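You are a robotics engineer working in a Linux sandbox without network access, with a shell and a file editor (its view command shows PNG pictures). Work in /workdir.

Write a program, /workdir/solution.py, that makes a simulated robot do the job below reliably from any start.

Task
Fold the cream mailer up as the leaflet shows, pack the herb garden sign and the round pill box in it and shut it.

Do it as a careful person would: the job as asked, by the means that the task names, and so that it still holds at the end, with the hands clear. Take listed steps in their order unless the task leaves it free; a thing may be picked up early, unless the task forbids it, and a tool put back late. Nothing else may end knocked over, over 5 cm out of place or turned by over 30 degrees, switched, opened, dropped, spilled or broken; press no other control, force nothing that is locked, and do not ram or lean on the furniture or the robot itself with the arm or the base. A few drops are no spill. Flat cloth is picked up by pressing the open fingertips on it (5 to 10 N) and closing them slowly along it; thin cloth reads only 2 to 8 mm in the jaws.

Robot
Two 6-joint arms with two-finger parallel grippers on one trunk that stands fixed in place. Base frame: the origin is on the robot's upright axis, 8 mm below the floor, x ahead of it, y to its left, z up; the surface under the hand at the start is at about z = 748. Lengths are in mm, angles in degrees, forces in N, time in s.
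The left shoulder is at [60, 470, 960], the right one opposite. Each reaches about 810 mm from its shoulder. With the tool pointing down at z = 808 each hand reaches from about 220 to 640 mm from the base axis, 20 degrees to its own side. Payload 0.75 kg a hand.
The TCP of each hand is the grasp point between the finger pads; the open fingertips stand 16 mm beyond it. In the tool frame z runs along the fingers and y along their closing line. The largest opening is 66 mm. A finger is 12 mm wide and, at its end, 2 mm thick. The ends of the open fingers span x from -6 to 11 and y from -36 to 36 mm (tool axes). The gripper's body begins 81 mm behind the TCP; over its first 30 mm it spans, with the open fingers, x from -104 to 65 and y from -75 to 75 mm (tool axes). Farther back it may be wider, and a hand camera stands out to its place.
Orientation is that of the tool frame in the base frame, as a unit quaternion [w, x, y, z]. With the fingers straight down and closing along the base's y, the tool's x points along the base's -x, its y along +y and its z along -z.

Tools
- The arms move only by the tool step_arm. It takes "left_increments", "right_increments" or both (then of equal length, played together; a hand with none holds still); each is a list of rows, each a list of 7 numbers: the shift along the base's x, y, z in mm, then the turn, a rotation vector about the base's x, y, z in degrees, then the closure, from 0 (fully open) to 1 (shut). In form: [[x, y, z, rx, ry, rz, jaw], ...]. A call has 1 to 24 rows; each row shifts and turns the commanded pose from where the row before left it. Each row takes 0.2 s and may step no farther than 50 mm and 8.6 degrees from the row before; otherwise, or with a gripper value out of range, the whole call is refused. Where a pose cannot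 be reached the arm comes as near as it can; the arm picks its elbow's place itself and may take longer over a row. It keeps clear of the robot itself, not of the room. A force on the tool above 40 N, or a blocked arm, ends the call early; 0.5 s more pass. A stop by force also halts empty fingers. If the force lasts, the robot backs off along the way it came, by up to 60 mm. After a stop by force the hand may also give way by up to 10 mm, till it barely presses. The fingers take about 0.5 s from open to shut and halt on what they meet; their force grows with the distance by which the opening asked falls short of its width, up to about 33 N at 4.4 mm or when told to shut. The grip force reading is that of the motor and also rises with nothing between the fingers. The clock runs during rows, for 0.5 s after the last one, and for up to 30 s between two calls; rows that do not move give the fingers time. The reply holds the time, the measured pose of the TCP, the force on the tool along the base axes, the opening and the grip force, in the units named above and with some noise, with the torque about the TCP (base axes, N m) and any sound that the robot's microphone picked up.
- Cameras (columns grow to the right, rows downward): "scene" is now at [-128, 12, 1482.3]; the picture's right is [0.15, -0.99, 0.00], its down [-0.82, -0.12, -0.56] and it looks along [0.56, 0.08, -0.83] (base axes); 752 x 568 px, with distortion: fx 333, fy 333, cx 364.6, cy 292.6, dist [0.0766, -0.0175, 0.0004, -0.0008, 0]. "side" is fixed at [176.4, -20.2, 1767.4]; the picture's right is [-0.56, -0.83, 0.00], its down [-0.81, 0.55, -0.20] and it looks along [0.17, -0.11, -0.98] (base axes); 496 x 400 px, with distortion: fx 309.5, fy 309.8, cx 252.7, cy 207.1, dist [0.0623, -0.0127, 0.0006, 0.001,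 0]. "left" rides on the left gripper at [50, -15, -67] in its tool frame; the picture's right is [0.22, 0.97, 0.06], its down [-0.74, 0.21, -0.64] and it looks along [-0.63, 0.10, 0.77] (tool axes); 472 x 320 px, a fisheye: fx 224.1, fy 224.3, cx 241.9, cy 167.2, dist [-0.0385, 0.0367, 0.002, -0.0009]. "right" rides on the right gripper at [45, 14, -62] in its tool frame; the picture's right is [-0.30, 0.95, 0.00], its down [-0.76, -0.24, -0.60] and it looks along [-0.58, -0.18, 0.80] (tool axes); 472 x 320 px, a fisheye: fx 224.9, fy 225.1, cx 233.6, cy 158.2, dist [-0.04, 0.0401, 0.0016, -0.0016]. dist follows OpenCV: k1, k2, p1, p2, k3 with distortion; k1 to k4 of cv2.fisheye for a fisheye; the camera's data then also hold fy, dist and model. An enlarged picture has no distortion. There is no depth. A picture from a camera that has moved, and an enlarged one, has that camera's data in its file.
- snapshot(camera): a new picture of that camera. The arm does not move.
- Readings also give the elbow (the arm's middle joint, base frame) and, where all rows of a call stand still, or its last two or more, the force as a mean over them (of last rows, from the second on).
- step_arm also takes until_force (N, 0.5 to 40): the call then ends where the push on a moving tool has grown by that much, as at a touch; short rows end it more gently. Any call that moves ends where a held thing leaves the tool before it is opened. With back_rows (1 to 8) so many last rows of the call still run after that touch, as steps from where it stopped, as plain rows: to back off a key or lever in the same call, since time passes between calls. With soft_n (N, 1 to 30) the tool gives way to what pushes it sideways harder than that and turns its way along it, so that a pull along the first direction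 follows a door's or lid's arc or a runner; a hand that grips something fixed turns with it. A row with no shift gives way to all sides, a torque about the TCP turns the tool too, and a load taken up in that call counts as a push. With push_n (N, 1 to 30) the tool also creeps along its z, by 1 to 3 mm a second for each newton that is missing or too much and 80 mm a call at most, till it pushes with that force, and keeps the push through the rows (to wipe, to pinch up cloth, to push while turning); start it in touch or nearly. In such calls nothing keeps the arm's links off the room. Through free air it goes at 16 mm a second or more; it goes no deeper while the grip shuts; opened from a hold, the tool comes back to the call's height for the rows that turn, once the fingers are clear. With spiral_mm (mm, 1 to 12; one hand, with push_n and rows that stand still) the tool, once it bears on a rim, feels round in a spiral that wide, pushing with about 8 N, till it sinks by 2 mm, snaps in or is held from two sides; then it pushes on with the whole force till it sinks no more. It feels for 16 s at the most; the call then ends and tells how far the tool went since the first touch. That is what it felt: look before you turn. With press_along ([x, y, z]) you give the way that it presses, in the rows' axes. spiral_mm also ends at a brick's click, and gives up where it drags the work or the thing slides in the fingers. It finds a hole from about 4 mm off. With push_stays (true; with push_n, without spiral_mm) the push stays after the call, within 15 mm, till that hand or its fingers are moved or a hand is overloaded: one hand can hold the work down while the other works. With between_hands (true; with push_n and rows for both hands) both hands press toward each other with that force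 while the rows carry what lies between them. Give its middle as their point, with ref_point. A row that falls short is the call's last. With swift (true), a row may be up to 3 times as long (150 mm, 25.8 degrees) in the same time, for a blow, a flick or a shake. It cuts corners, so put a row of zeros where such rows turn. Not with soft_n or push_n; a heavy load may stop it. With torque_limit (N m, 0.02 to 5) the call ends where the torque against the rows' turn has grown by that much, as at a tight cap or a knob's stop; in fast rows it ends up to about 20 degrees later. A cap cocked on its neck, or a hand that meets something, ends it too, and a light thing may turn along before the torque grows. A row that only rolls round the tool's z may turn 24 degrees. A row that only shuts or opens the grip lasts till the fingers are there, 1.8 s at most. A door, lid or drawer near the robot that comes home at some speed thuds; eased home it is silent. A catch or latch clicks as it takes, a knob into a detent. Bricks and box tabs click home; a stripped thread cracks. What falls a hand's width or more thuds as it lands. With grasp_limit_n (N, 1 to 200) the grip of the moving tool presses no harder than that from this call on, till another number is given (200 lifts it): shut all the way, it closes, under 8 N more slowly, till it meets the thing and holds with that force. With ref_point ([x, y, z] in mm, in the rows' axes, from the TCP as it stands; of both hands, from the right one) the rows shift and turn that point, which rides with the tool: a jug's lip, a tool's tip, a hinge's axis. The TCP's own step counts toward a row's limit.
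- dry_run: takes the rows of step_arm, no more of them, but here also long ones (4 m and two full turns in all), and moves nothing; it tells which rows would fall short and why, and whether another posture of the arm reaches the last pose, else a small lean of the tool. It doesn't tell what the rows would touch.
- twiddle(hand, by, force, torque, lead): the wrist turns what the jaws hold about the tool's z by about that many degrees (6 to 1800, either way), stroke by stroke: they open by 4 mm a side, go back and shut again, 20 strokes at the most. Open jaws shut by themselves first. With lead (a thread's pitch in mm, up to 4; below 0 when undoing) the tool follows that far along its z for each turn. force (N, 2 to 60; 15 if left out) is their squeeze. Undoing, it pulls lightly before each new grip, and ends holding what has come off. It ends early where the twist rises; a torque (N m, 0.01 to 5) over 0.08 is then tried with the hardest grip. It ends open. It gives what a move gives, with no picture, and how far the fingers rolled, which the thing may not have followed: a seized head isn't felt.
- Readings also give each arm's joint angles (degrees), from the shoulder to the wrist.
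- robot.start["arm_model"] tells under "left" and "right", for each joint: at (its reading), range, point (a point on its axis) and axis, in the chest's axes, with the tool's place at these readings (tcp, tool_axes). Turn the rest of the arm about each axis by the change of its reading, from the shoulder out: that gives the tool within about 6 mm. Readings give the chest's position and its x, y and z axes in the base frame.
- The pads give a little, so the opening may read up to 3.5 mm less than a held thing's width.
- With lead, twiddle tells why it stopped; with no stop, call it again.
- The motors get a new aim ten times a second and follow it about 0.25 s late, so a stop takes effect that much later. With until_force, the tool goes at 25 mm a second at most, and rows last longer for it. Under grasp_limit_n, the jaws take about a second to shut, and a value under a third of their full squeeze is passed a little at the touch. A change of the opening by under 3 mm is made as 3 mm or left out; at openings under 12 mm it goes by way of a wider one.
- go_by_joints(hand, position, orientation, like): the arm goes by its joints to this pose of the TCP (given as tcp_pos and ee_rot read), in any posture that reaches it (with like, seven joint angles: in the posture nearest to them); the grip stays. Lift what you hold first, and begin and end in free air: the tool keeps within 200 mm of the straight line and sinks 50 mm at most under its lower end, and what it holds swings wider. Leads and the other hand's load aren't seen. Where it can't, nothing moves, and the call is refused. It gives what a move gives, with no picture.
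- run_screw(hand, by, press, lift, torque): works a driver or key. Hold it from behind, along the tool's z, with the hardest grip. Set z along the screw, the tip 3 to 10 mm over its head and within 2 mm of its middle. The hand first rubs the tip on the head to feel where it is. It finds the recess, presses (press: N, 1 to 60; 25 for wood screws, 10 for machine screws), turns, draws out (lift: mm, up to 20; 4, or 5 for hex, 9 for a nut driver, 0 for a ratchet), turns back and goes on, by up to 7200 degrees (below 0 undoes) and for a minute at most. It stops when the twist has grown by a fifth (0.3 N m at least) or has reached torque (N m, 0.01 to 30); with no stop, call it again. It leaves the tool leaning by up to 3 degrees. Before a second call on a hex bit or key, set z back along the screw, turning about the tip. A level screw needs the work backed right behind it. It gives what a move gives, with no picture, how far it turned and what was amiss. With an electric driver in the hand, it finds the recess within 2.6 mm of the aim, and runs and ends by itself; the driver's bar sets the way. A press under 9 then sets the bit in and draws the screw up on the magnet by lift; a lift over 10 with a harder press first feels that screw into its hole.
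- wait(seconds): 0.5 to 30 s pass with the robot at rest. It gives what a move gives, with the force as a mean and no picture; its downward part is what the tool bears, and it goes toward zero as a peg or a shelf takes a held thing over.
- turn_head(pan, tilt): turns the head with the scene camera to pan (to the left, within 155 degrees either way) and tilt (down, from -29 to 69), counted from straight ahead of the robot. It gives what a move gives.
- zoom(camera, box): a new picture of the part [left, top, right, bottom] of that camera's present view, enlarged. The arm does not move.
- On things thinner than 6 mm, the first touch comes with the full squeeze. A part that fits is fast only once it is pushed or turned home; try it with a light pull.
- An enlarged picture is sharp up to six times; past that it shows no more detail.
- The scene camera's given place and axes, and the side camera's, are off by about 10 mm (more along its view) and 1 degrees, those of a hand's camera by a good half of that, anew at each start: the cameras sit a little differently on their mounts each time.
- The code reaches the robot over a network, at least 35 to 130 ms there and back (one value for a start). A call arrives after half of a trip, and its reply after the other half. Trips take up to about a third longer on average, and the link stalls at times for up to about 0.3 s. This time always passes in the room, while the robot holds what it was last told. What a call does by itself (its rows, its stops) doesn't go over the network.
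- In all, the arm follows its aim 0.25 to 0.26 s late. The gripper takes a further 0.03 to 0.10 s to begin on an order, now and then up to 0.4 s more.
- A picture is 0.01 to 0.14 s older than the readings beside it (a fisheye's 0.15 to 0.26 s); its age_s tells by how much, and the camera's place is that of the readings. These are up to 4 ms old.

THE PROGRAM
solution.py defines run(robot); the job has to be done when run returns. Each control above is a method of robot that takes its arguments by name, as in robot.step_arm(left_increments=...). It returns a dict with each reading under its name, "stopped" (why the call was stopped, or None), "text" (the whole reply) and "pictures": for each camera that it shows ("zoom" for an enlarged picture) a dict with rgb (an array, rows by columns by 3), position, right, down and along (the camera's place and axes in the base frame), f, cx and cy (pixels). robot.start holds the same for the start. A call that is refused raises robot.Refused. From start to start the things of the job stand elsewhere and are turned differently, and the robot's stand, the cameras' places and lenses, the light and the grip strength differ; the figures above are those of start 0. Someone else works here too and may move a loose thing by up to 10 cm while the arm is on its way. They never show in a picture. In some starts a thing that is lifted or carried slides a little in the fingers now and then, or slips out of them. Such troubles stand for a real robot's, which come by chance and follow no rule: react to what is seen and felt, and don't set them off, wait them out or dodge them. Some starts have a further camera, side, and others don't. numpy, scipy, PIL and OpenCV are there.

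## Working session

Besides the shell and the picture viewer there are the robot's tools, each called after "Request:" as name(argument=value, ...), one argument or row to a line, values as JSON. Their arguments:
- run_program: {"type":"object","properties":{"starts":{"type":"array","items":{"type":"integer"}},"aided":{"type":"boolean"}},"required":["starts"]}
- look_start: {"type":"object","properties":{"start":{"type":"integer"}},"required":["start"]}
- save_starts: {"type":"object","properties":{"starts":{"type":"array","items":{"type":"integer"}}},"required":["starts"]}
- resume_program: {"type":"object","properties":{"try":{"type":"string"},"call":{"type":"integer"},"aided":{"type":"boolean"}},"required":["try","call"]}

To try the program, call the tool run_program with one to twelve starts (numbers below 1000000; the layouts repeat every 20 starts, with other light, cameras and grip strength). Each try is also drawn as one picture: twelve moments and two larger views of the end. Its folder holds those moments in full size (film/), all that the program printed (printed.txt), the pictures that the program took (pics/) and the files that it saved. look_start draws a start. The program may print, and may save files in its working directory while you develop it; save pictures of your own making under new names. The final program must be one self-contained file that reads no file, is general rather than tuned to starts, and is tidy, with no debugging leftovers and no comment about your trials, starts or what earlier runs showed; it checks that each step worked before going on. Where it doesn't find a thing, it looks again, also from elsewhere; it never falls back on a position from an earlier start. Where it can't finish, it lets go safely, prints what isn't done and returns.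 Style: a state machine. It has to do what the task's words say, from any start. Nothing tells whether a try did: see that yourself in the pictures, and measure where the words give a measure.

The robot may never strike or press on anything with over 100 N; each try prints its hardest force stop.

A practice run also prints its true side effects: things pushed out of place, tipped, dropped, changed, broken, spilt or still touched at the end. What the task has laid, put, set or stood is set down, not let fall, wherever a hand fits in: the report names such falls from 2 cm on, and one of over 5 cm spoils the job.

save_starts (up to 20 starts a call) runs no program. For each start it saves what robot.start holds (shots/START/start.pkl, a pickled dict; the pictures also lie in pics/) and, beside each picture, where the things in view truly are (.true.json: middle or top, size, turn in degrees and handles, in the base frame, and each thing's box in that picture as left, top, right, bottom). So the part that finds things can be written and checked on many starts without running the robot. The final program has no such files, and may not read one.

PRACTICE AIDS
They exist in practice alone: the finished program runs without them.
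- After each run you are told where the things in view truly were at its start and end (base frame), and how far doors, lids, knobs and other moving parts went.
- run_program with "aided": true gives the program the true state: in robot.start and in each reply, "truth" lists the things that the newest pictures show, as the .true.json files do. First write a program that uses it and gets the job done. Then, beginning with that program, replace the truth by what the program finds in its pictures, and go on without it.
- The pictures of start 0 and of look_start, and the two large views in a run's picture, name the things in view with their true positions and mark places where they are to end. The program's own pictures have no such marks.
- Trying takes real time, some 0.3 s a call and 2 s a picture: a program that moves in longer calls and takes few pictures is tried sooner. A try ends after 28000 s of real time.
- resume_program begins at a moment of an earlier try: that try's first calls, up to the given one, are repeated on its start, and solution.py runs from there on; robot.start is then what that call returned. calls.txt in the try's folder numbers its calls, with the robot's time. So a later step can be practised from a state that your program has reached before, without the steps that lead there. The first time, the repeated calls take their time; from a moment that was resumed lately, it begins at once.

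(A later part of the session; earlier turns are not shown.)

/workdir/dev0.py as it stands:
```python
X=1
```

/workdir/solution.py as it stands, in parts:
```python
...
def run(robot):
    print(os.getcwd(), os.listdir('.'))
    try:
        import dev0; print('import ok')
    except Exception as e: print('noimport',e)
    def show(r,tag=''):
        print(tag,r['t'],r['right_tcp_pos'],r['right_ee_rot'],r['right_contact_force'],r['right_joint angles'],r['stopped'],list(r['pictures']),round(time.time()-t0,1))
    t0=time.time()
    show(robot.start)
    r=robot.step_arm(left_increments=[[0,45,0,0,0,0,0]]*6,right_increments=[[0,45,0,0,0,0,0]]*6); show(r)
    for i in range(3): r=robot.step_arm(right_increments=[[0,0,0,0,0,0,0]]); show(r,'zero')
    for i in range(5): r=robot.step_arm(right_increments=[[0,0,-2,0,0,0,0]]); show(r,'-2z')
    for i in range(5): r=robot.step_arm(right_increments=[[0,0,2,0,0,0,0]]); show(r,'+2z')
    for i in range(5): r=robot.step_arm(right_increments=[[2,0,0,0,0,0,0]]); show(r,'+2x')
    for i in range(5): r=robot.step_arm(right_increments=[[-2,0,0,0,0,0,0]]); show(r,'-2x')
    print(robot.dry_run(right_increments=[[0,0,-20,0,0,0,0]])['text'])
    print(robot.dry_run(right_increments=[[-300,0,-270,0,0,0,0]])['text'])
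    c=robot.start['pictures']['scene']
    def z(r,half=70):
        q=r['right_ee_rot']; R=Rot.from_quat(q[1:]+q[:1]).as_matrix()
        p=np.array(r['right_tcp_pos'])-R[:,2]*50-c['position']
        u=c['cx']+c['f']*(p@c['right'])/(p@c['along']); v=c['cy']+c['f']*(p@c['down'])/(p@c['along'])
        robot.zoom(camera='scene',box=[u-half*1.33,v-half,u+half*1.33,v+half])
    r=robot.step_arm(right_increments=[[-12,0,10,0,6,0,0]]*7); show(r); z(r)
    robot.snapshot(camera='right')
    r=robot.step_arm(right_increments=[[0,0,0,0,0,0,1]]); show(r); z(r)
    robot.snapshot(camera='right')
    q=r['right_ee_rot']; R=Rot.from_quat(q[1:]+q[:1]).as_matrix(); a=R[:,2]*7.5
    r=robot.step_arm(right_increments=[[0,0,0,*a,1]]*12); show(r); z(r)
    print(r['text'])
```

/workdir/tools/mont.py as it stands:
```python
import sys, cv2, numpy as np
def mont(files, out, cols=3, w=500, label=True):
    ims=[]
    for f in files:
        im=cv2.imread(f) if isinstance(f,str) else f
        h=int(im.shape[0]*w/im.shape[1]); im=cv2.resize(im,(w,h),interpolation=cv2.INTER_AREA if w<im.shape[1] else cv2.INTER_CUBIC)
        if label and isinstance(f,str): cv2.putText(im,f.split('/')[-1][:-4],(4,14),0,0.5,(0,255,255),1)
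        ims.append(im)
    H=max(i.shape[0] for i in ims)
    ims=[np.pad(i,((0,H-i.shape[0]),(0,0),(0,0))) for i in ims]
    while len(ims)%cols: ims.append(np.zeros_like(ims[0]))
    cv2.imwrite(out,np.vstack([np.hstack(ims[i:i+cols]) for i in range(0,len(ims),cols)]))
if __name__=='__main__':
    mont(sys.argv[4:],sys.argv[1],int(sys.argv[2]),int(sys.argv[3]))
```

Request:
run_program(
  starts=[0],
  aided=true,
)

```text
start 0: the program ran to its end; ended at 26 s after 34 calls; force stops 0; side effects: none; picture: runs/003_start0/film.png
truly, at the start (base frame, mm): cream mailer middle [312.0, -114.0, 749.0], turned -87.0 degrees; herb garden sign middle [484.0, -354.0, 756.0], turned -8.0 degrees; cream mailer inside top [316.0, -114.0, 751.0], turned -87.0 degrees; round pill box middle [296.0, 233.0, 756.0], turned -1.0 degrees; cream mailer left inner wall middle [302.0, 72.0, 749.0], turned to 0.0 degrees (shut 90.0, open 0.0); cream mailer left wall top middle [304.0, 39.0, 749.0], turned to 0.0 degrees (shut 90.0, open 0.0); cream mailer left outer wall middle [306.0, 5.0, 749.0], turned to -0.0 degrees (shut 90.0, open 0.0); cream mailer left back ear middle [389.0, -1.0, 749.0], turned to 0.0 degrees (shut 90.0, open 0.0); cream mailer left front ear middle [223.0, -10.0, 749.0], turned to -0.0 degrees (shut 90.0, open 0.0); cream mailer left lid wing middle [474.0, -6.0, 749.0], turned to 0.0 degrees (shut 90.0, open 0.0); cream mailer right inner wall middle [321.0, -300.0, 749.0], turned to 0.0 degrees (shut 90.0, open 0.0); cream mailer right wall top middle [319.0, -267.0, 749.0], turned to 0.0 degrees (shut 90.0, open 0.0); cream mailer right outer wall middle [318.0, -233.0, 749.0], turned to -0.0 degrees (shut 90.0, open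 0.0); cream mailer right back ear middle [400.0, -218.0, 749.0], turned to 0.0 degrees (shut 90.0, open 0.0); cream mailer back wall middle [396.0, -110.0, 749.0], turned to -0.0 degrees (shut 90.0, open 0.0); cream mailer right lid wing middle [484.0, -205.0, 749.0], turned to 0.0 degrees (shut 90.0, open 0.0)
truly, at the end (base frame, mm): cream mailer middle [312.0, -114.0, 749.0], turned -87.0 degrees; herb garden sign middle [484.0, -354.0, 756.0], turned -8.0 degrees; cream mailer inside top [316.0, -114.0, 751.0], turned -87.0 degrees; round pill box middle [296.0, 233.0, 756.0], turned -1.0 degrees; cream mailer left back ear middle [389.0, -1.0, 749.0], turned to 0.0 degrees (shut 90.0, open 0.0); cream mailer back wall middle [396.0, -110.0, 749.0], turned to -0.0 degrees (shut 90.0, open 0.0); cream mailer left outer wall middle [306.0, 5.0, 749.0], turned to -0.0 degrees (shut 90.0, open 0.0); cream mailer left wall top middle [304.0, 39.0, 749.0], turned to 0.0 degrees (shut 90.0, open 0.0); cream mailer left lid wing middle [474.0, -6.0, 749.0], turned to 0.0 degrees (shut 90.0, open 0.0); cream mailer lid middle [479.0, -106.0, 749.0], turned to -0.0 degrees (shut 90.0, open 0.0); cream mailer left inner wall middle [302.0, 72.0, 749.0], turned to 0.0 degrees (shut 90.0, open 0.0); cream mailer left front ear middle [223.0, -10.0, 749.0], turned to -0.0 degrees (shut 90.0, open 0.0); cream mailer front wall middle [228.0, -118.0, 749.0], turned to 0.0 degrees (shut 90.0, open 0.0); cream mailer right back ear middle [400.0, -218.0, 749.0], turned to 0.0 degrees (shut 90.0, open 0.0); cream mailer right outer wall middle [318.0, -233.0, 749.0], turned to -0.0 degrees (shut 90.0, open 0.0); cream mailer right lid wing middle [484.0, -205.0, 749.0], turned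 to 0.0 degrees (shut 90.0, open 0.0)
truly, parts that move: cream mailer left inner wall turns from 90 (shut) to 0 (open) degrees: 0 at the start, 0 to 0 on the way, 0 at the end; cream mailer left wall top turns from 90 (shut) to 0 (open) degrees: 0 at the start, 0 to 0 on the way, 0 at the end; cream mailer left outer wall turns from 90 (shut) to 0 (open) degrees: -0 at the start, -0 to -0 on the way, -0 at the end; cream mailer left back ear turns from 90 (shut) to 0 (open) degrees: 0 at the start, 0 to 0 on the way, 0 at the end; cream mailer left front ear turns from 90 (shut) to 0 (open) degrees: -0 at the start, -0 to -0 on the way, -0 at the end; cream mailer left lid wing turns from 90 (shut) to 0 (open) degrees: 0 at the start, 0 to 0 on the way, 0 at the end; cream mailer right inner wall turns from 90 (shut) to 0 (open) degrees: 0 at the start, 0 to 0 on the way, 0 at the end; cream mailer right wall top turns from 90 (shut) to 0 (open) degrees: 0 at the start, 0 to 0 on the way, 0 at the end
 -0.7] [54.0, 49.5, 0.0, 15.6, 0.1, 116.2, 53.7] None [] 8.5
+2x 16.0 [374.6, -37.4, 1035.4] [-0.007, -0.003, 1.0, -0.008] [0.7, 0.4, 0.6] [54.0, 49.4, 0.0, 15.9, 0.1, 115.9, 53.7] None [] 9.0
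+2x 16.9 [375.0, -37.6, 1033.8] [-0.008, -0.002, 1.0, -0.01] [0.9, 0.9, 0.9] [53.9, 49.4, 0.0, 16.2, 0.1, 115.8, 53.7] None [] 9.7
-2x 17.7 [375.3, -36.9, 1024.0] [-0.013, -0.002, 1.0, -0.017] [3.4, 4.2, 1.0] [53.9, 49.3, 0.0, 18.6, 0.1, 114.6, 53.7] None [] 10.2
-2x 18.5 [374.7, -38.0, 1024.4] [-0.013, -0.002, 1.0, -0.016] [3.9, 5.6, 1.1] [53.9, 48.0, 0.0, 20.9, 0.1, 113.4, 53.7] None [] 10.6
-2x 19.4 [373.7, -39.3, 1024.4] [-0.013, -0.002, 1.0, -0.017] [4.5, 5.7, 1.6] [53.9, 46.5, 0.0, 23.9, 0.1, 112.0, 53.7] None [] 11.1
-2x 20.3 [372.4, -39.7, 1024.0] [-0.013, -0.002, 1.0, -0.016] [4.5, 5.3, 1.9] [54.0, 45.4, 0.0, 26.0, 0.1, 110.9, 53.7] None [] 11.5
-2x 21.1 [370.6, -40.1, 1024.2] [-0.012, -0.003, 1.0, -0.016] [5.5, 6.0, 1.4] [54.1, 44.6, 0.0, 27.6, 0.1, 110.2, 53.8] None [] 11.9
every row is in reach
right hand would fall short: row 1 (row 1: the arm would meet the robot's body; short by 120.0 mm and 0.0 degrees; no clear posture reaches the last pose from here)
 22.4 [354.9, -40.1, 1043.3] [-0.048, -0.007, 0.999, -0.01] [-1.7, -2.7, -0.5] [54.1, 48.7, 0.0, 15.9, 4.3, 119.5, 55.3] None [] 13.0
 23.9 [356.1, -37.7, 1031.9] [-0.052, -0.005, 0.999, -0.015] [3.0, 4.2, 0.1] [54.1, 48.9, 0.0, 17.8, 4.4, 118.2, 55.4] None [] 15.1
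 26.2 [358.0, -43.8, 1042.6] [-0.028, 0.408, 0.912, -0.036] [0.1, -1.2, 0.6] [54.2, 50.4, 0.0, 12.7, 2.7, 121.7, 103.7] None [] 17.6
t: 26.2
left_tcp_pos: [344.5, 341.0, 1002.7]
left_ee_rot: [-0.011, 0.002, 1.0, 0.002]
left_contact_force: [2.9, -1.5, 0.9]
left_wrist_torque: [0.02, 0.03, 0.02]
left_grip_width: 66.1
left_grasp_force: 0.1
left_joint angles: [24.2, -6.9, 0.0, 108.9, 0.3, 79.2, 23.9]
left_elbow: [80.9, 460.0, 1265.2]
right_tcp_pos: [358.0, -43.8, 1042.6]
right_ee_rot: [-0.028, 0.408, 0.912, -0.036]
right_contact_force: [0.1, -1.2, 0.6]
right_wrist_torque: [0.07, 0.0, 0.06]
right_grip_width: 0.0
right_grasp_force: 25.5
right_joint angles: [54.2, 50.4, 0.0, 12.7, 2.7, 121.7, 103.7]
right_elbow: [218.2, -252.1, 1105.0]
right hand out of reach, approached as far as the arm can: row 7 (row 7: the arm is stretched; short by 2.0 mm and 4.0 degrees)
right joints allow a turn about the tool's z of: [70.0, -280.0]
chest position: [-0.1, -0.2, 959.9]
chest axes: [[1.0, 0.0, 0.0], [0.0, 1.0, 0.0], [0.0, 0.0, 1.0]]
head pan, tilt: [8.6, 55.7]
```

```bash
cd /workdir; head -22 runs/003_start0/printed.txt | cut -c1-220; python3 tools/mont.py tmp/m.png 3 600 runs/003_start0/pics/0[1-9]*.png
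```

```text
/workdir/runs/003_start0 ['.link', 'solution.py', 'printed.txt', 'pics']
noimport No module named 'dev0'
 0.0 [369.9, -309.4, 1039.3] [-0.009, -0.002, 1.0, -0.005] [0.4, -0.3, -1.0] [27.4, -1.1, 0.0, 95.3, 0.0, 87.0, 27.1] None ['scene', 'right', 'left', 'side'] 0.0
 1.9 [372.8, -39.5, 1035.3] [-0.009, -0.004, 1.0, -0.01] [-4.1, -3.8, -1.5] [54.0, 46.6, 0.0, 21.5, 0.1, 113.5, 53.5] None [] 0.9
zero 2.8 [372.9, -39.2, 1036.0] [-0.008, -0.004, 1.0, -0.009] [-2.2, -5.5, -1.8] [54.0, 46.9, 0.0, 20.7, 0.1, 113.8, 53.5] None [] 1.3
zero 3.6 [372.9, -39.2, 1036.0] [-0.008, -0.004, 1.0, -0.009] [-2.0, -3.8, -2.1] [54.0, 46.9, 0.0, 20.7, 0.1, 113.8, 53.5] None [] 1.7
zero 4.4 [372.9, -39.2, 1036.0] [-0.008, -0.004, 1.0, -0.009] [-3.8, -4.4, -1.4] [54.0, 46.9, 0.0, 20.7, 0.1, 113.8, 53.5] None [] 2.1
-2z 5.2 [373.7, -37.9, 1026.7] [-0.011, -0.004, 1.0, -0.014] [2.8, 4.9, 1.2] [54.0, 47.0, 0.0, 22.5, 0.1, 112.6, 53.6] None [] 2.5
-2z 6.1 [374.0, -37.5, 1021.3] [-0.013, -0.004, 1.0, -0.016] [3.2, 5.5, 1.7] [54.0, 46.7, 0.0, 24.1, 0.1, 111.6, 53.6] None [] 3.4
-2z 6.9 [373.8, -38.2, 1018.9] [-0.013, -0.003, 1.0, -0.016] [4.3, 6.5, 1.8] [54.0, 45.7, 0.0, 26.6, 0.1, 110.1, 53.6] None [] 3.8
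-2z 7.7 [373.9, -38.2, 1017.2] [-0.013, -0.003, 1.0, -0.016] [4.2, 5.6, 1.8] [54.0, 45.4, 0.0, 27.5, 0.1, 109.5, 53.6] None [] 4.3
-2z 8.5 [373.8, -38.2, 1014.8] [-0.013, -0.003, 1.0, -0.017] [4.8, 6.6, 0.6] [54.0, 45.0, 0.0, 28.6, 0.1, 108.8, 53.7] None [] 4.7
+2z 9.3 [372.8, -39.4, 1016.1] [-0.015, -0.002, 1.0, -0.018] [0.4, -0.3, -1.2] [54.0, 45.0, 0.0, 28.5, 0.1, 109.3, 53.7] None [] 5.1
+2z 10.2 [372.7, -39.6, 1021.3] [-0.012, -0.003, 1.0, -0.016] [-1.1, -0.8, -1.1] [54.0, 44.9, 0.0, 27.5, 0.1, 109.9, 53.7] None [] 5.5
+2z 11.0 [372.0, -40.3, 1029.0] [-0.01, -0.003, 1.0, -0.012] [-3.0, -3.7, -1.4] [54.0, 44.9, 0.0, 26.0, 0.1, 110.9, 53.7] None [] 5.9
+2z 11.8 [372.1, -40.3, 1034.5] [-0.008, -0.003, 1.0, -0.009] [-3.8, -5.3, -2.1] [54.0, 45.2, 0.0, 24.4, 0.1, 111.8, 53.7] None [] 6.7
+2z 12.7 [372.2, -40.4, 1036.1] [-0.008, -0.003, 1.0, -0.01] [-3.1, -5.0, -2.6] [54.0, 45.7, 0.0, 23.1, 0.1, 112.7, 53.7] None [] 7.1
+2x 13.5 [373.0, -39.2, 1035.8] [-0.008, -0.003, 1.0, -0.01] [-2.8, -3.9, -2.1] [54.0, 47.1, 0.0, 20.4, 0.1, 114.0, 53.7] None [] 7.6
+2x 14.3 [373.7, -38.5, 1036.4] [-0.008, -0.003, 1.0, -0.009] [-2.6, -3.8, -1.5] [54.0, 48.4, 0.0, 17.7, 0.1, 115.3, 53.7] None [] 8.0
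+2x 15.1 [373.9, -37.8, 1036.3] [-0.008, -0.003, 1.0, -0.009] [-2.0, -2.4, -0.7] [54.0, 49.5, 0.0, 15.6, 0.1, 116.2, 53.7] None [] 8.5
+2x 16.0 [374.6, -37.4, 1035.4] [-0.007, -0.003, 1.0, -0.008] [0.7, 0.4, 0.6] [54.0, 49.4, 0.0, 15.9, 0.1, 115.9, 53.7] None [] 9.0
+2x 16.9 [375.0, -37.6, 1033.8] [-0.008, -0.002, 1.0, -0.01] [0.9, 0.9, 0.9] [53.9, 49.4, 0.0, 16.2, 0.1, 115.8, 53.7] None [] 9.7
```

View /workdir/tmp/m.png

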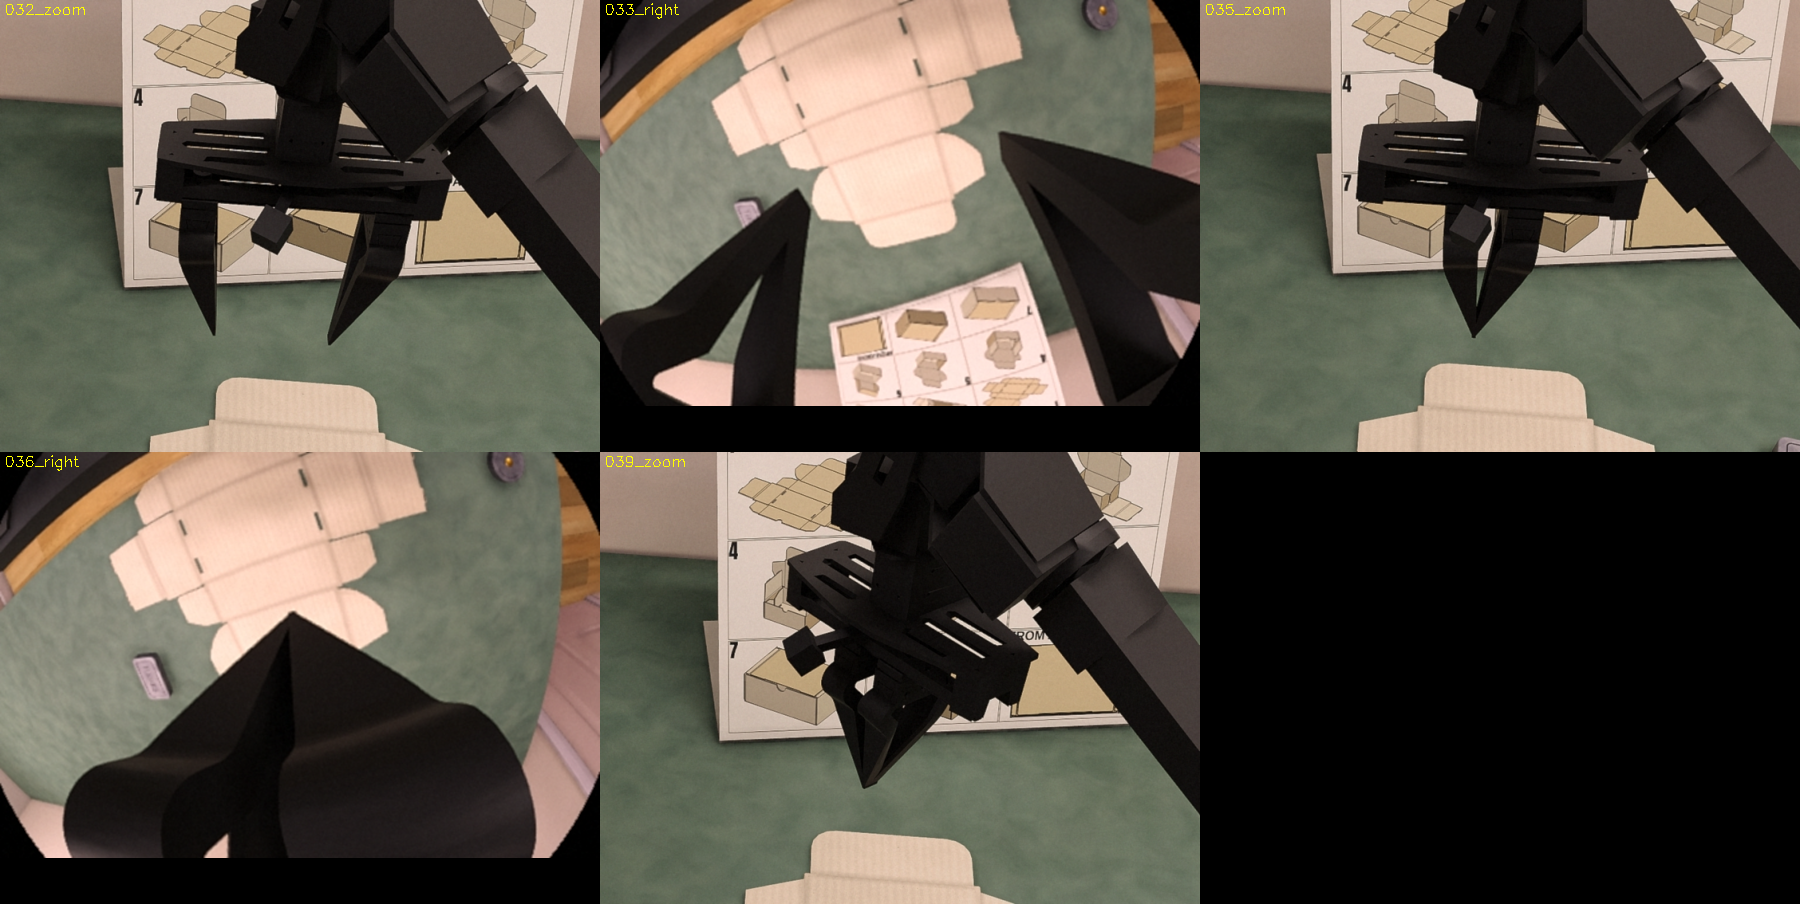

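```bash
cd /workdir; rm dev0.py; mkdir -p src exp; cat > src/core.py <<'E'
import numpy as np
import cv2
from scipy.spatial.transform import Rotation
from scipy.optimize import least_squares
from scipy import ndimage

HANDS = ("left", "right")
SIDE = {"left": 1, "right": -1}
UPPER_ARM, FOREARM, WRIST_TO_TCP, UPPER_BEND = 305.9, 300.0, 199.8, 11.3
EX, EY, EZ = np.eye(3)


def vec(*a):
    return np.array(a, float)


def unit(v):
    v = np.asarray(v, float)
    return v / np.linalg.norm(v)


def turn(axis, degrees):
    return Rotation.from_rotvec(unit(axis) * np.radians(degrees)).as_matrix()


def rotvec(R):
    return np.degrees(Rotation.from_matrix(R).as_rotvec())


def from_rotvec(v):
    return Rotation.from_rotvec(np.radians(v)).as_matrix()


def from_quat(q):
    return Rotation.from_quat([q[1], q[2], q[3], q[0]]).as_matrix()


def sind(a):
    return np.sin(np.radians(a))


def cosd(a):
    return np.cos(np.radians(a))


def atan2d(y, x):
    return np.degrees(np.arctan2(y, x))


def tool_axes(z, y):
    """Tool orientation with the fingers along z, closing as nearly along y as can be."""
    z = unit(z)
    y = unit(np.asarray(y, float) - z * np.dot(y, z))
    return np.column_stack([np.cross(y, z), y, z])


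def arm_joints(hand, p, R):
    """Joint angles (waist, shoulder, elbow, forearm roll, wrist pitch, wrist roll) and the wrist's reach."""
    w = p - R[:, 2] * WRIST_TO_TCP - vec(60, 470 * SIDE[hand], 960)
    reach = np.linalg.norm(w)
    d = min(reach, UPPER_ARM + FOREARM - 1e-6)
    waist = atan2d(w[1], w[0])
    inner = np.degrees(np.arccos((UPPER_ARM**2 + d**2 - FOREARM**2) / (2 * UPPER_ARM * d)))
    bend = np.degrees(np.arccos((d**2 - UPPER_ARM**2 - FOREARM**2) / (2 * UPPER_ARM * FOREARM)))
    upper = atan2d(np.hypot(w[0], w[1]), w[2]) - inner
    M = (turn(EZ, waist) @ turn(EY, upper + bend)).T @ R
    pitch = np.degrees(np.arccos(np.clip(M[2, 2], -1, 1)))
    q = vec(waist, upper - UPPER_BEND, bend + UPPER_BEND, atan2d(M[1, 2], M[0, 2]), pitch, atan2d(M[2, 1], -M[2, 0]))
    return q, reach


class Camera:
    """One picture with its lens and its place."""

    def __init__(self, pic):
        self.rgb = np.asarray(pic["rgb"])
        self.p = np.array(pic["position"], float)
        u, _, vt = np.linalg.svd(np.column_stack([pic["right"], pic["down"], pic["along"]]))
        self.R = u @ vt
        self.f = vec(pic["f"], pic.get("fy", pic["f"]))
        self.c = vec(pic["cx"], pic["cy"])
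        self.dist = None if pic.get("dist") is None else np.array(pic["dist"], float)
        self.fisheye = pic.get("model") == "fisheye"

    def lens(self, q):
        """Pixels of points given in the camera's own axes."""
        q = np.atleast_2d(q)
        if self.fisheye:
            r = np.hypot(q[:, 0], q[:, 1]) + 1e-9
            t = np.arctan2(r, q[:, 2])
            t2 = np.minimum(t * t, 2.0)
            k = self.dist
            xy = q[:, :2] * (t * (1 + t2 * (k[0] + t2 * (k[1] + t2 * (k[2] + t2 * k[3])))) / r)[:, None]
        else:
            xy = q[:, :2] / np.maximum(q[:, 2:], 1e-3)
            if self.dist is not None:
                k1, k2, p1, p2, k3 = self.dist
                x, y = xy.T
                r2 = np.minimum(x * x + y * y, 3.0)
                g = 1 + r2 * (k1 + r2 * (k2 + r2 * k3))
                xy = np.column_stack([x * g + 2 * p1 * x * y + p2 * (r2 + 2 * x * x),
                                      y * g + p1 * (r2 + 2 * y * y) + 2 * p2 * x * y])
        return xy * self.f + self.c

    def project(self, points):
        return self.lens((np.atleast_2d(points) - self.p) @ self.R)

    def own_rays(self, pixels):
        px = np.asarray(pixels, float).reshape(-1, 1, 2)
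        K = np.array([[self.f[0], 0, self.c[0]], [0, self.f[1], self.c[1]], [0, 0, 1]])
        if self.fisheye:
            xy = cv2.fisheye.undistortPoints(px, K, self.dist)
        else:
            xy = cv2.undistortPoints(px, K, self.dist)
        d = np.column_stack([xy.reshape(-1, 2), np.ones(len(px))])
        return d / np.linalg.norm(d, axis=1, keepdims=True)

    def rays(self, pixels):
        return self.own_rays(pixels) @ self.R.T

    def on_level(self, pixels, z):
        d = self.rays(pixels)
        return self.p + d * ((z - self.p[2]) / d[:, 2])[:, None]
E
cat > src/dev.py <<'E'

import pickle, time, json
np.set_printoptions(precision=1, suppress=True, linewidth=200)
TIP = vec(0, 0, 16)

class Rig:
    def __init__(self, robot, cmd=None):
        self.robot = robot
        self.last = robot.start
        self.n = 0
        self.cmd = {h: self.read(h) for h in HANDS}
        self.jaw = {h: float(np.clip(1 - self.last[h + "_grip_width"] / 66, 0, 1)) for h in HANDS}
        if cmd:
            self.cmd = {h: (np.array(cmd[h][0]), np.array(cmd[h][1])) for h in HANDS}
            self.jaw = {h: cmd[h][2] for h in HANDS}
            self.n = cmd['n']
        self.log = []
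        self.T = {}
        self.take_truth(robot.start)
        self.cams = {k: Camera(v) for k, v in robot.start["pictures"].items()}
    def take_truth(self, r):
        self.fresh = []
        for t in r.get("truth") or []:
            n = t["name"].replace("cream mailer ", "")
            self.T[n] = t; self.fresh.append(n)
    def read(self, h):
        return np.array(self.last[h + "_tcp_pos"]), from_quat(self.last[h + "_ee_rot"])
    def force(self, h):
        return np.array(self.last[h + "_contact_force"])
    def call(self, name, tag="", **kw):
        r = getattr(self.robot, name)(**kw)
        self.n += 1
        if "left_tcp_pos" in r: self.last = r
        self.take_truth(r)
        rec = {k: v for k, v in r.items() if k != "pictures"}
        rec["pictures"] = r.get("pictures"); rec["call"] = name; rec["tag"] = tag; rec["n"] = self.n
        rec["cmd"] = {h: [self.cmd[h][0].tolist(), self.cmd[h][1].tolist(), self.jaw[h]] for h in HANDS}
        rec["cmd"]["n"] = self.n
        rec["reading"] = {k: v for k, v in self.last.items() if k.startswith(("left", "right"))}
        with open("log.pkl", "ab") as f: pickle.dump(rec, f)
        return r
    def rows(self, h, path, speed, spin):
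        """path: list of (p, R, jaw) for the TCP."""
        out = []
        p0, R0 = self.cmd[h]; j0 = self.jaw[h]
        for p, R, j in path:
            p = p0 if p is None else np.asarray(p, float); R = R0 if R is None else R; j = j0 if j is None else j
            rv = rotvec(R @ R0.T)
            n = int(max(1, np.ceil(np.linalg.norm(p - p0) / speed - 1e-6), np.ceil(np.linalg.norm(rv) / spin - 1e-6)))
            for i in range(1, n + 1):
                out.append((p0 + (p - p0) * i / n, from_rotvec(rv * i / n) @ R0, j))
            p0, R0, j0 = p, R, j
        return out
    def move(self, left=None, right=None, speed=25, spin=8, tag="", quiet=False, **kw):
        P = {h: self.rows(h, path, speed, spin) for h, path in (("left", left), ("right", right)) if path}
        N = max(map(len, P.values()))
        for h in P:
            P[h] += [P[h][-1]] * (N - len(P[h]))
        for a in range(0, N, 24):
            args = {}
            for h in P:
                rows = []
                for p, R, j in P[h][a:a + 24]:
                    p0, R0 = self.cmd[h]
                    rows.append([float(x) for x in (*(p - p0), *rotvec(R @ R0.T), j)])
                    self.cmd[h] = (p, R); self.jaw[h] = j
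                args[h + "_increments"] = rows
            r = self.call("step_arm", tag, **args, **kw)
            extra = [l for l in r["text"].split("\n") if not l.startswith(("t:", "left_", "right_", "chest", "head")) and "joints allow" not in l]
            if extra or r["stopped"]:
                print("   !!", self.n, tag, r["stopped"], extra)
            if r["stopped"] or "out of reach" in r["text"]:
                for h in P: self.cmd[h] = self.read(h)
                break
        if not quiet:
            for h in P:
                p, R = self.read(h)
                print(self.n, tag, h[0], "cmd", self.cmd[h][0], "err", p - self.cmd[h][0], rotvec(R @ self.cmd[h][1].T), "F", self.force(h), "w", self.last[h + "_grip_width"])
        return r
    def snap(self, cam, tag=""):
        r = self.call("snapshot", tag, camera=cam)
        self.cams[cam] = Camera(r["pictures"][cam])
        return self.cams[cam]
    def zoom(self, point, half, cam="scene", tag=""):
        if cam not in self.cams: self.snap(cam)
        c = self.cams[cam]
        u, v = c.project(point)[0]
        H, W = c.rgb.shape[:2]
        s = half * c.f[0] / ((np.asarray(point) - c.p) @ c.R[:, 2])
        a = s * W / H
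        u = np.clip(u, a, W - a); v = np.clip(v, s, H - s)
        r = self.call("zoom", tag, camera=cam, box=[float(x) for x in (u - a, v - s, u + a, v + s)])
        return Camera(r["pictures"]["zoom"])
    def angles(self, tag=""):
        ab = lambda n: "".join(w[0] for w in n.split()).upper() if n != "lid" else "lid"
        m = self.T.get("cream mailer", {})
        print("   ==", self.n, tag, "M", m.get("centre"), m.get("yaw"), m.get("tilt"), "" if "cream mailer" in self.fresh else "(old)", " ".join("%s=%.0f" % (ab(n), self.T[n]["now"]) for n in sorted(set(self.fresh)) if "now" in self.T[n]))
E
cat > tools/mk.sh <<'E'
#!/bin/bash
# usage: mk.sh exp/file.py  -> builds solution.py from core+dev+experiment
cd /workdir; cat src/core.py src/dev.py "$@" > solution.py; python3 -m py_compile solution.py
E
chmod +x tools/mk.sh
cat > tools/lg.py <<'E'
import pickle,glob
def load(run):
    d=glob.glob(f'/workdir/runs/{int(run):03d}_*')[0] if str(run).isdigit() else f'/workdir/runs/{run}'
    out=[]
    with open(d+'/log.pkl','rb') as f:
        while True:
            try: out.append(pickle.load(f))
            except EOFError: break
    return out
E
cat > exp/e1.py <<'E'

def run(robot):
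    g=Rig(robot)
    D=tool_axes(-EZ,EY)
    g.move(left=[([330,400,1000],D,0)],right=[([330,-400,1000],D,0)],speed=40)
    c=np.array(g.T['cream mailer']['centre']); M=turn(EZ,g.T['cream mailer']['yaw']+90)
    g.zoom(c+M@vec(70,0,0),200,tag='all')
    for o in [(0,120),(0,-120),(170,0),(-30,0)]:
        g.zoom(c+M@vec(*o,0),105,tag='part')
    # gripper views: tool z across the view
    cam=g.cams['scene']; p=vec(330,-40,980); d=unit(p-cam.p)
    z=unit(EY-d*(d@EY)); R0=tool_axes(z,-EX)
    R0=tool_axes(z,np.cross(z,d))
    print(arm_joints('right',p,R0))
    for a,j in [(0,0),(0,1),(30,0),(60,0),(90,0),(90,1),(45,1),(-30,0),(-60,0),(-90,0)]:
        R=R0@turn(EZ,a)
        g.move(right=[(p,R,j)]*2,speed=40)
        g.zoom(p-z*110,125,tag='grip'); g.zoom(p-z*35,55,tag='fing')
E
tools/mk.sh exp/e1.py
```

```text
(no output)
```

Request:
run_program(
  starts=[6],
  aided=true,
)

```text
start 6: the program ran to its end; ended at 22 s after 36 calls; force stops 0; side effects: none; picture: runs/004_start6/film.png
truly, at the start (base frame, mm): cream mailer middle [364.0, 24.0, 747.0], turned -91.0 degrees; herb garden sign middle [541.0, -395.0, 753.0], turned -17.0 degrees; cream mailer inside top [368.0, 24.0, 748.0], turned -91.0 degrees; round pill box middle [308.0, 338.0, 753.0], turned 50.0 degrees; cream mailer left wall top middle [366.0, 177.0, 747.0], turned to 0.0 degrees (shut 90.0, open 0.0); cream mailer left outer wall middle [366.0, 143.0, 747.0], turned to -0.0 degrees (shut 90.0, open 0.0); cream mailer left inner wall middle [367.0, 210.0, 747.0], turned to 0.0 degrees (shut 90.0, open 0.0); cream mailer left back ear middle [449.0, 131.0, 747.0], turned to 0.0 degrees (shut 90.0, open 0.0); cream mailer left front ear middle [283.0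, 134.0, 747.0], turned to -0.0 degrees (shut 90.0, open 0.0); cream mailer left lid wing middle [533.0, 121.0, 747.0], turned to 0.0 degrees (shut 90.0, open 0.0); cream mailer back wall middle [449.0, 23.0, 747.0], turned to -0.0 degrees (shut 90.0, open 0.0); cream mailer front wall middle [280.0, 25.0, 747.0], turned to 0.0 degrees (shut 90.0, open 0.0); cream mailer lid middle [532.0, 21.0, 747.0], turned to -0.0 degrees (shut 90.0, open 0.0); cream mailer right front ear middle [279.0, -84.0, 747.0], turned to -0.0 degrees (shut 90.0, open 0.0); cream mailer right outer wall middle [362.0, -95.0, 747.0], turned to -0.0 degrees (shut 90.0, open 0.0); cream mailer right wall top middle [362.0, -129.0, 747.0], turned to 0.0 degrees (shut 90.0, open 0.0)
truly, at the end (base frame, mm): cream mailer middle [364.0, 24.0, 747.0], turned -91.0 degrees; herb garden sign middle [541.0, -395.0, 753.0], turned -17.0 degrees; cream mailer inside top [368.0, 24.0, 748.0], turned -91.0 degrees; round pill box middle [308.0, 338.0, 753.0], turned 50.0 degrees; cream mailer right front ear middle [279.0, -84.0, 747.0], turned to -0.0 degrees (shut 90.0, open 0.0); cream mailer front wall middle [280.0, 25.0, 747.0], turned to 0.0 degrees (shut 90.0, open 0.0); cream mailer right outer wall middle [362.0, -95.0, 747.0], turned to -0.0 degrees (shut 90.0, open 0.0); cream mailer right wall top middle [362.0, -129.0, 747.0], turned to 0.0 degrees (shut 90.0, open 0.0); cream mailer right inner wall middle [361.0, -162.0, 747.0], turned to 0.0 degrees (shut 90.0, open 0.0); cream mailer right back ear middle [446.0, -86.0, 747.0], turned to 0.0 degrees (shut 90.0, open 0.0); cream mailer back wall middle [449.0, 23.0, 747.0], turned to -0.0 degrees (shut 90.0, open 0.0); cream mailer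 left front ear middle [283.0, 134.0, 747.0], turned to -0.0 degrees (shut 90.0, open 0.0); cream mailer left outer wall middle [366.0, 143.0, 747.0], turned to -0.0 degrees (shut 90.0, open 0.0); cream mailer left back ear middle [449.0, 131.0, 747.0], turned to 0.0 degrees (shut 90.0, open 0.0); cream mailer left wall top middle [366.0, 177.0, 747.0], turned to 0.0 degrees (shut 90.0, open 0.0); cream mailer right lid wing middle [530.0, -78.0, 747.0], turned to 0.0 degrees (shut 90.0, open 0.0)
truly, parts that move: cream mailer left wall top turns from 90 (shut) to 0 (open) degrees: 0 at the start, 0 to 0 on the way, 0 at the end; cream mailer left outer wall turns from 90 (shut) to 0 (open) degrees: -0 at the start, -0 to -0 on the way, -0 at the end; cream mailer left inner wall turns from 90 (shut) to 0 (open) degrees: 0 at the start, 0 to 0 on the way, 0 at the end; cream mailer left back ear turns from 90 (shut) to 0 (open) degrees: 0 at the start, 0 to 0 on the way, 0 at the end; cream mailer left front ear turns from 90 (shut) to 0 (open) degrees: -0 at the start, -0 to -0 on the way, -0 at the end; cream mailer left lid wing turns from 90 (shut) to 0 (open) degrees: 0 at the start, 0 to 0 on the way, 0 at the end; cream mailer back wall turns from 90 (shut) to 0 (open) degrees: -0 at the start, -0 to -0 on the way, -0 at the end; cream mailer front wall turns from 90 (shut) to 0 (open) degrees: 0 at the start, 0 to 0 on the way, 0 at the end
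1  l cmd [ 330.  400. 1000.] err [ 1.6 -1.8  3.7] [-0.3  0.2  0.1] F [ 2.7 -1.5  0.6] w 66.0
1  r cmd [ 330. -400. 1000.] err [-1.2 -0.1  5.6] [ 0.6  0.6 -0.2] F [2.7 0.9 1.5] w 66.0
(array([ 41.2,  20.3, 120.6, 124.9,  62.5, 168.6]), np.float64(350.78868486240634))
   !! 7  None ['right hand out of reach, approached as far as the arm can: row 17 (row 17: joint 6 at its end (1 is at the shoulder); short by 20.0 mm and 8.0 degrees)']
7  r cmd [ 329.6 -102.7  982.9] err [0. 0. 0.] [0. 0. 0.] F [-1.6 -2.1  1.6] w 66.0
   !! 10  None ['right hand out of reach, approached as far as the arm can: row 1 (row 1: joint 6 at its end (1 is at the shoulder); short by 19.0 mm and 7.0 degrees)']
10  r cmd [329.5 -99.1 984. ] err [0. 0. 0.] [0. 0. 0.] F [-2.4 -2.4  0.4] w 0.0
13  r cmd [330. -40. 980.] err [ 1.5 -0.9  0.3] [-0.1 -0.5 -0.7] F [-1.9 -2.3  0.4] w 66.0
16  r cmd [330. -40. 980.] err [2.9 0.8 0.5] [ 0.2 -0.6 -1.2] F [-0.3  0.1 -0.2] w 66.0
19  r cmd [330. -40. 980.] err [ 3.9  1.  -2.4] [-0.7 -0.7 -1.7] F [ 1.9  1.1 -1.1] w 66.0
22  r cmd [330. -40. 980.] err [ 3.4  1.1 -2.7] [-0.7 -0.2 -1.4] F [ 0.5  1.2 -1.7] w 0.0
25  r cmd [330. -40. 980.] err [-0.3  1.5  0.1] [ 0.1  0.4 -0.4] F [-0.5 -0.3  0.4] w 0.0
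   !! 28  None ['right hand out of reach, approached as far as the arm can: row 5 (row 5: joint 6 at its end (1 is at the shoulder); short by 2.0 mm and 8.0 degrees)']
28  r cmd [328.2 -38.5 981.2] err [0. 0. 0.] [0. 0. 0.] F [-2.2 -1.4  1. ] w 65.5
   !! 31  None ['right hand out of reach, approached as far as the arm can: row 1 (row 1: joint 6 at its end (1 is at the shoulder); short by 2.0 mm and 7.0 degrees)']
31  r cmd [328.4 -38.1 981.1] err [0. 0. 0.] [0. 0. 0.] F [-2.1 -1.6  0.2] w 65.5
   !! 34  None ['right hand out of reach, approached as far as the arm can: row 1 (row 1: joint 6 at its end (1 is at the shoulder); short by 1.0 mm and 7.0 degrees)']
34  r cmd [330.1 -38.3 981.2] err [0. 0. 0.] [0. 0. 0.] F [-2.2 -1.7  0.3] w 65.5
```

```bash
cd /workdir; ls runs/004_start6/pics/*zoom.png | wc -l; P=runs/004_start6/pics; python3 tools/mont.py tmp/m.png 3 620 $P/008_zoom.png $P/020_zoom.png $P/023_zoom.png $P/029_zoom.png $P/030_zoom.png $P/024_zoom.png
```

```text
25[ WARN:0@0.008] global loadsave.cpp:275 findDecoder imread_('runs/004_start6/pics/008_zoom.png'): can't open/read file: check file path/integrity
Traceback (most recent call last):
  File "/workdir/tools/mont.py", line 14, in <module>
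    mont(sys.argv[4:],sys.argv[1],int(sys.argv[2]),int(sys.argv[3]))
    ~~~~^^^^^^^^^^^^^^^^^^^^^^^^^^^^^^^^^^^^^^^^^^^^^^^^^^^^^^^^^^^^
  File "/workdir/tools/mont.py", line 6, in mont
    h=int(im.shape[0]*w/im.shape[1]); im=cv2.resize(im,(w,h),interpolation=cv2.INTER_AREA if w<im.shape[1] else cv2.INTER_CUBIC)
          ^^^^^^^^
AttributeError: 'NoneType' object has no attribute 'shape'
```

View /workdir/tmp/m.png

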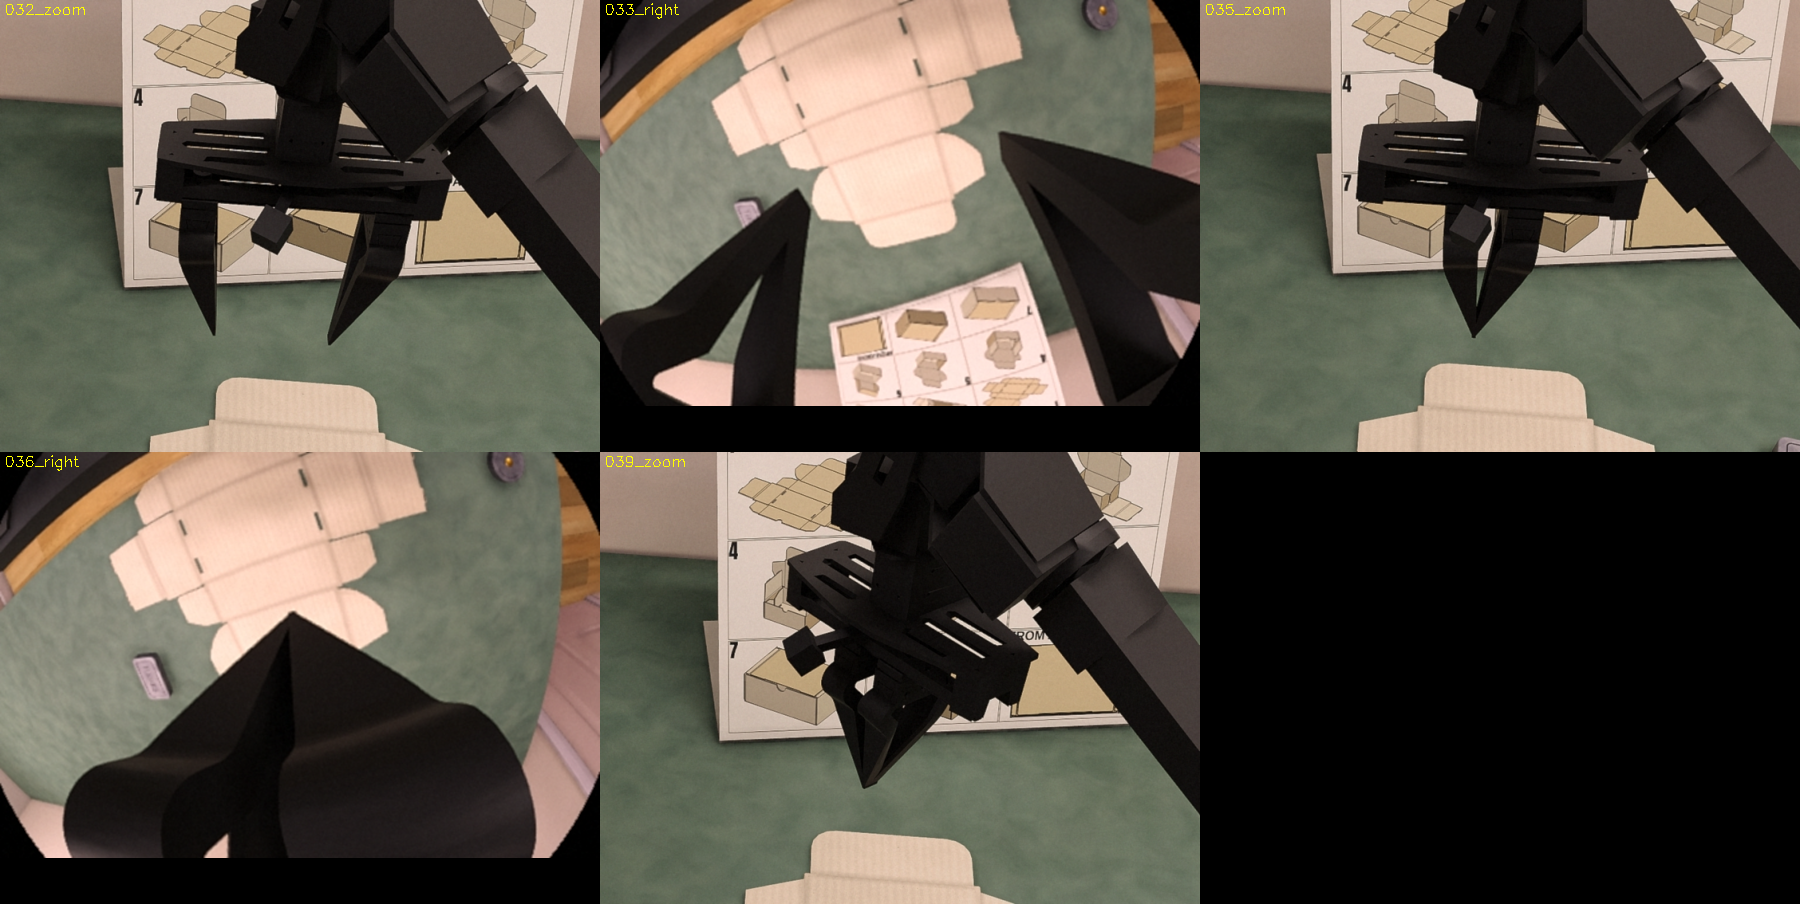

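```bash
cd /workdir; cat > tools/show.py <<'E'
# show.py run cols width [n ...]  -> tmp/m.png
import sys,cv2,numpy as np,os
sys.path.insert(0,'/workdir/tools')
from lg import load; from mont import mont
if os.path.exists('/workdir/tmp/m.png'): os.remove('/workdir/tmp/m.png')
L=load(sys.argv[1]); sel=sys.argv[4:]
ims=[]
for r in L:
    if r.get('pictures') and (not sel or str(r['n']) in sel or r['tag'] in sel):
        for k,p in r['pictures'].items():
            im=np.ascontiguousarray(p['rgb'][:,:,::-1]); im=(255*(im/255.)**0.75).astype(np.uint8); cv2.putText(im,f"{r['n']} {r['tag']}",(4,22),0,0.8,(0,255,255),2); ims.append(im)
print(len(ims)); mont(ims,'/workdir/tmp/m.png',int(sys.argv[2]),int(sys.argv[3]))
E
cat > tmp/g.py <<'E'
import sys; sys.path[:0]=['/workdir/tools','/workdir/src']
from core import *; from lg import load; from mont import mont
L={r['n']:r for r in load(4)}
ims=[]
for n,ax,half,zc in [(29,1,130,-100),(20,0,130,-100),(30,1,60,-35),(24,0,60,-35),(12,1,60,-35),(21,0,60,-35)]:
    r=L[n]; c=Camera(r['pictures']['zoom']); p=np.array(r['reading']['right_tcp_pos']); R=from_quat(r['reading']['right_ee_rot'])
    print(n,(unit(p-c.p)@R).round(2))
    N=520; s=np.linspace(-half,half,N); A,Z=np.meshgrid(s,s+zc)
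    P=p+A.reshape(-1,1)*R[:,ax]+Z.reshape(-1,1)*R[:,2]
    uv=c.project(P).astype(np.float32).reshape(N,N,2)
    im=cv2.remap(c.rgb[:,:,::-1].copy(),uv,None,cv2.INTER_LINEAR); im=(255*(im/255.)**0.5).astype(np.uint8)
    for k in range(-240,240,20):
        u=int((k+half)/(2*half)*N); v=int((k-zc+half)/(2*half)*N)
        cv2.line(im,(u,0),(u,N),(255,255,0),1); cv2.line(im,(0,v),(N,v),(255,255,0),1)
        cv2.putText(im,str(k),(u,12),0,0.35,(0,0,255)); cv2.putText(im,str(k),(0,v),0,0.35,(0,0,255))
    ims.append(im)
mont(ims,'tmp/m.png',3,520)
E
python3 tmp/g.py
```

```text
29 [ 0.96 -0.27 -0.01]
20 [ 0.01 -1.    0.03]
30 [ 0.96 -0.27 -0.01]
24 [ 0.   -1.    0.03]
12 [ 0.94 -0.28  0.18]
21 [ 0.01 -1.    0.03]
```

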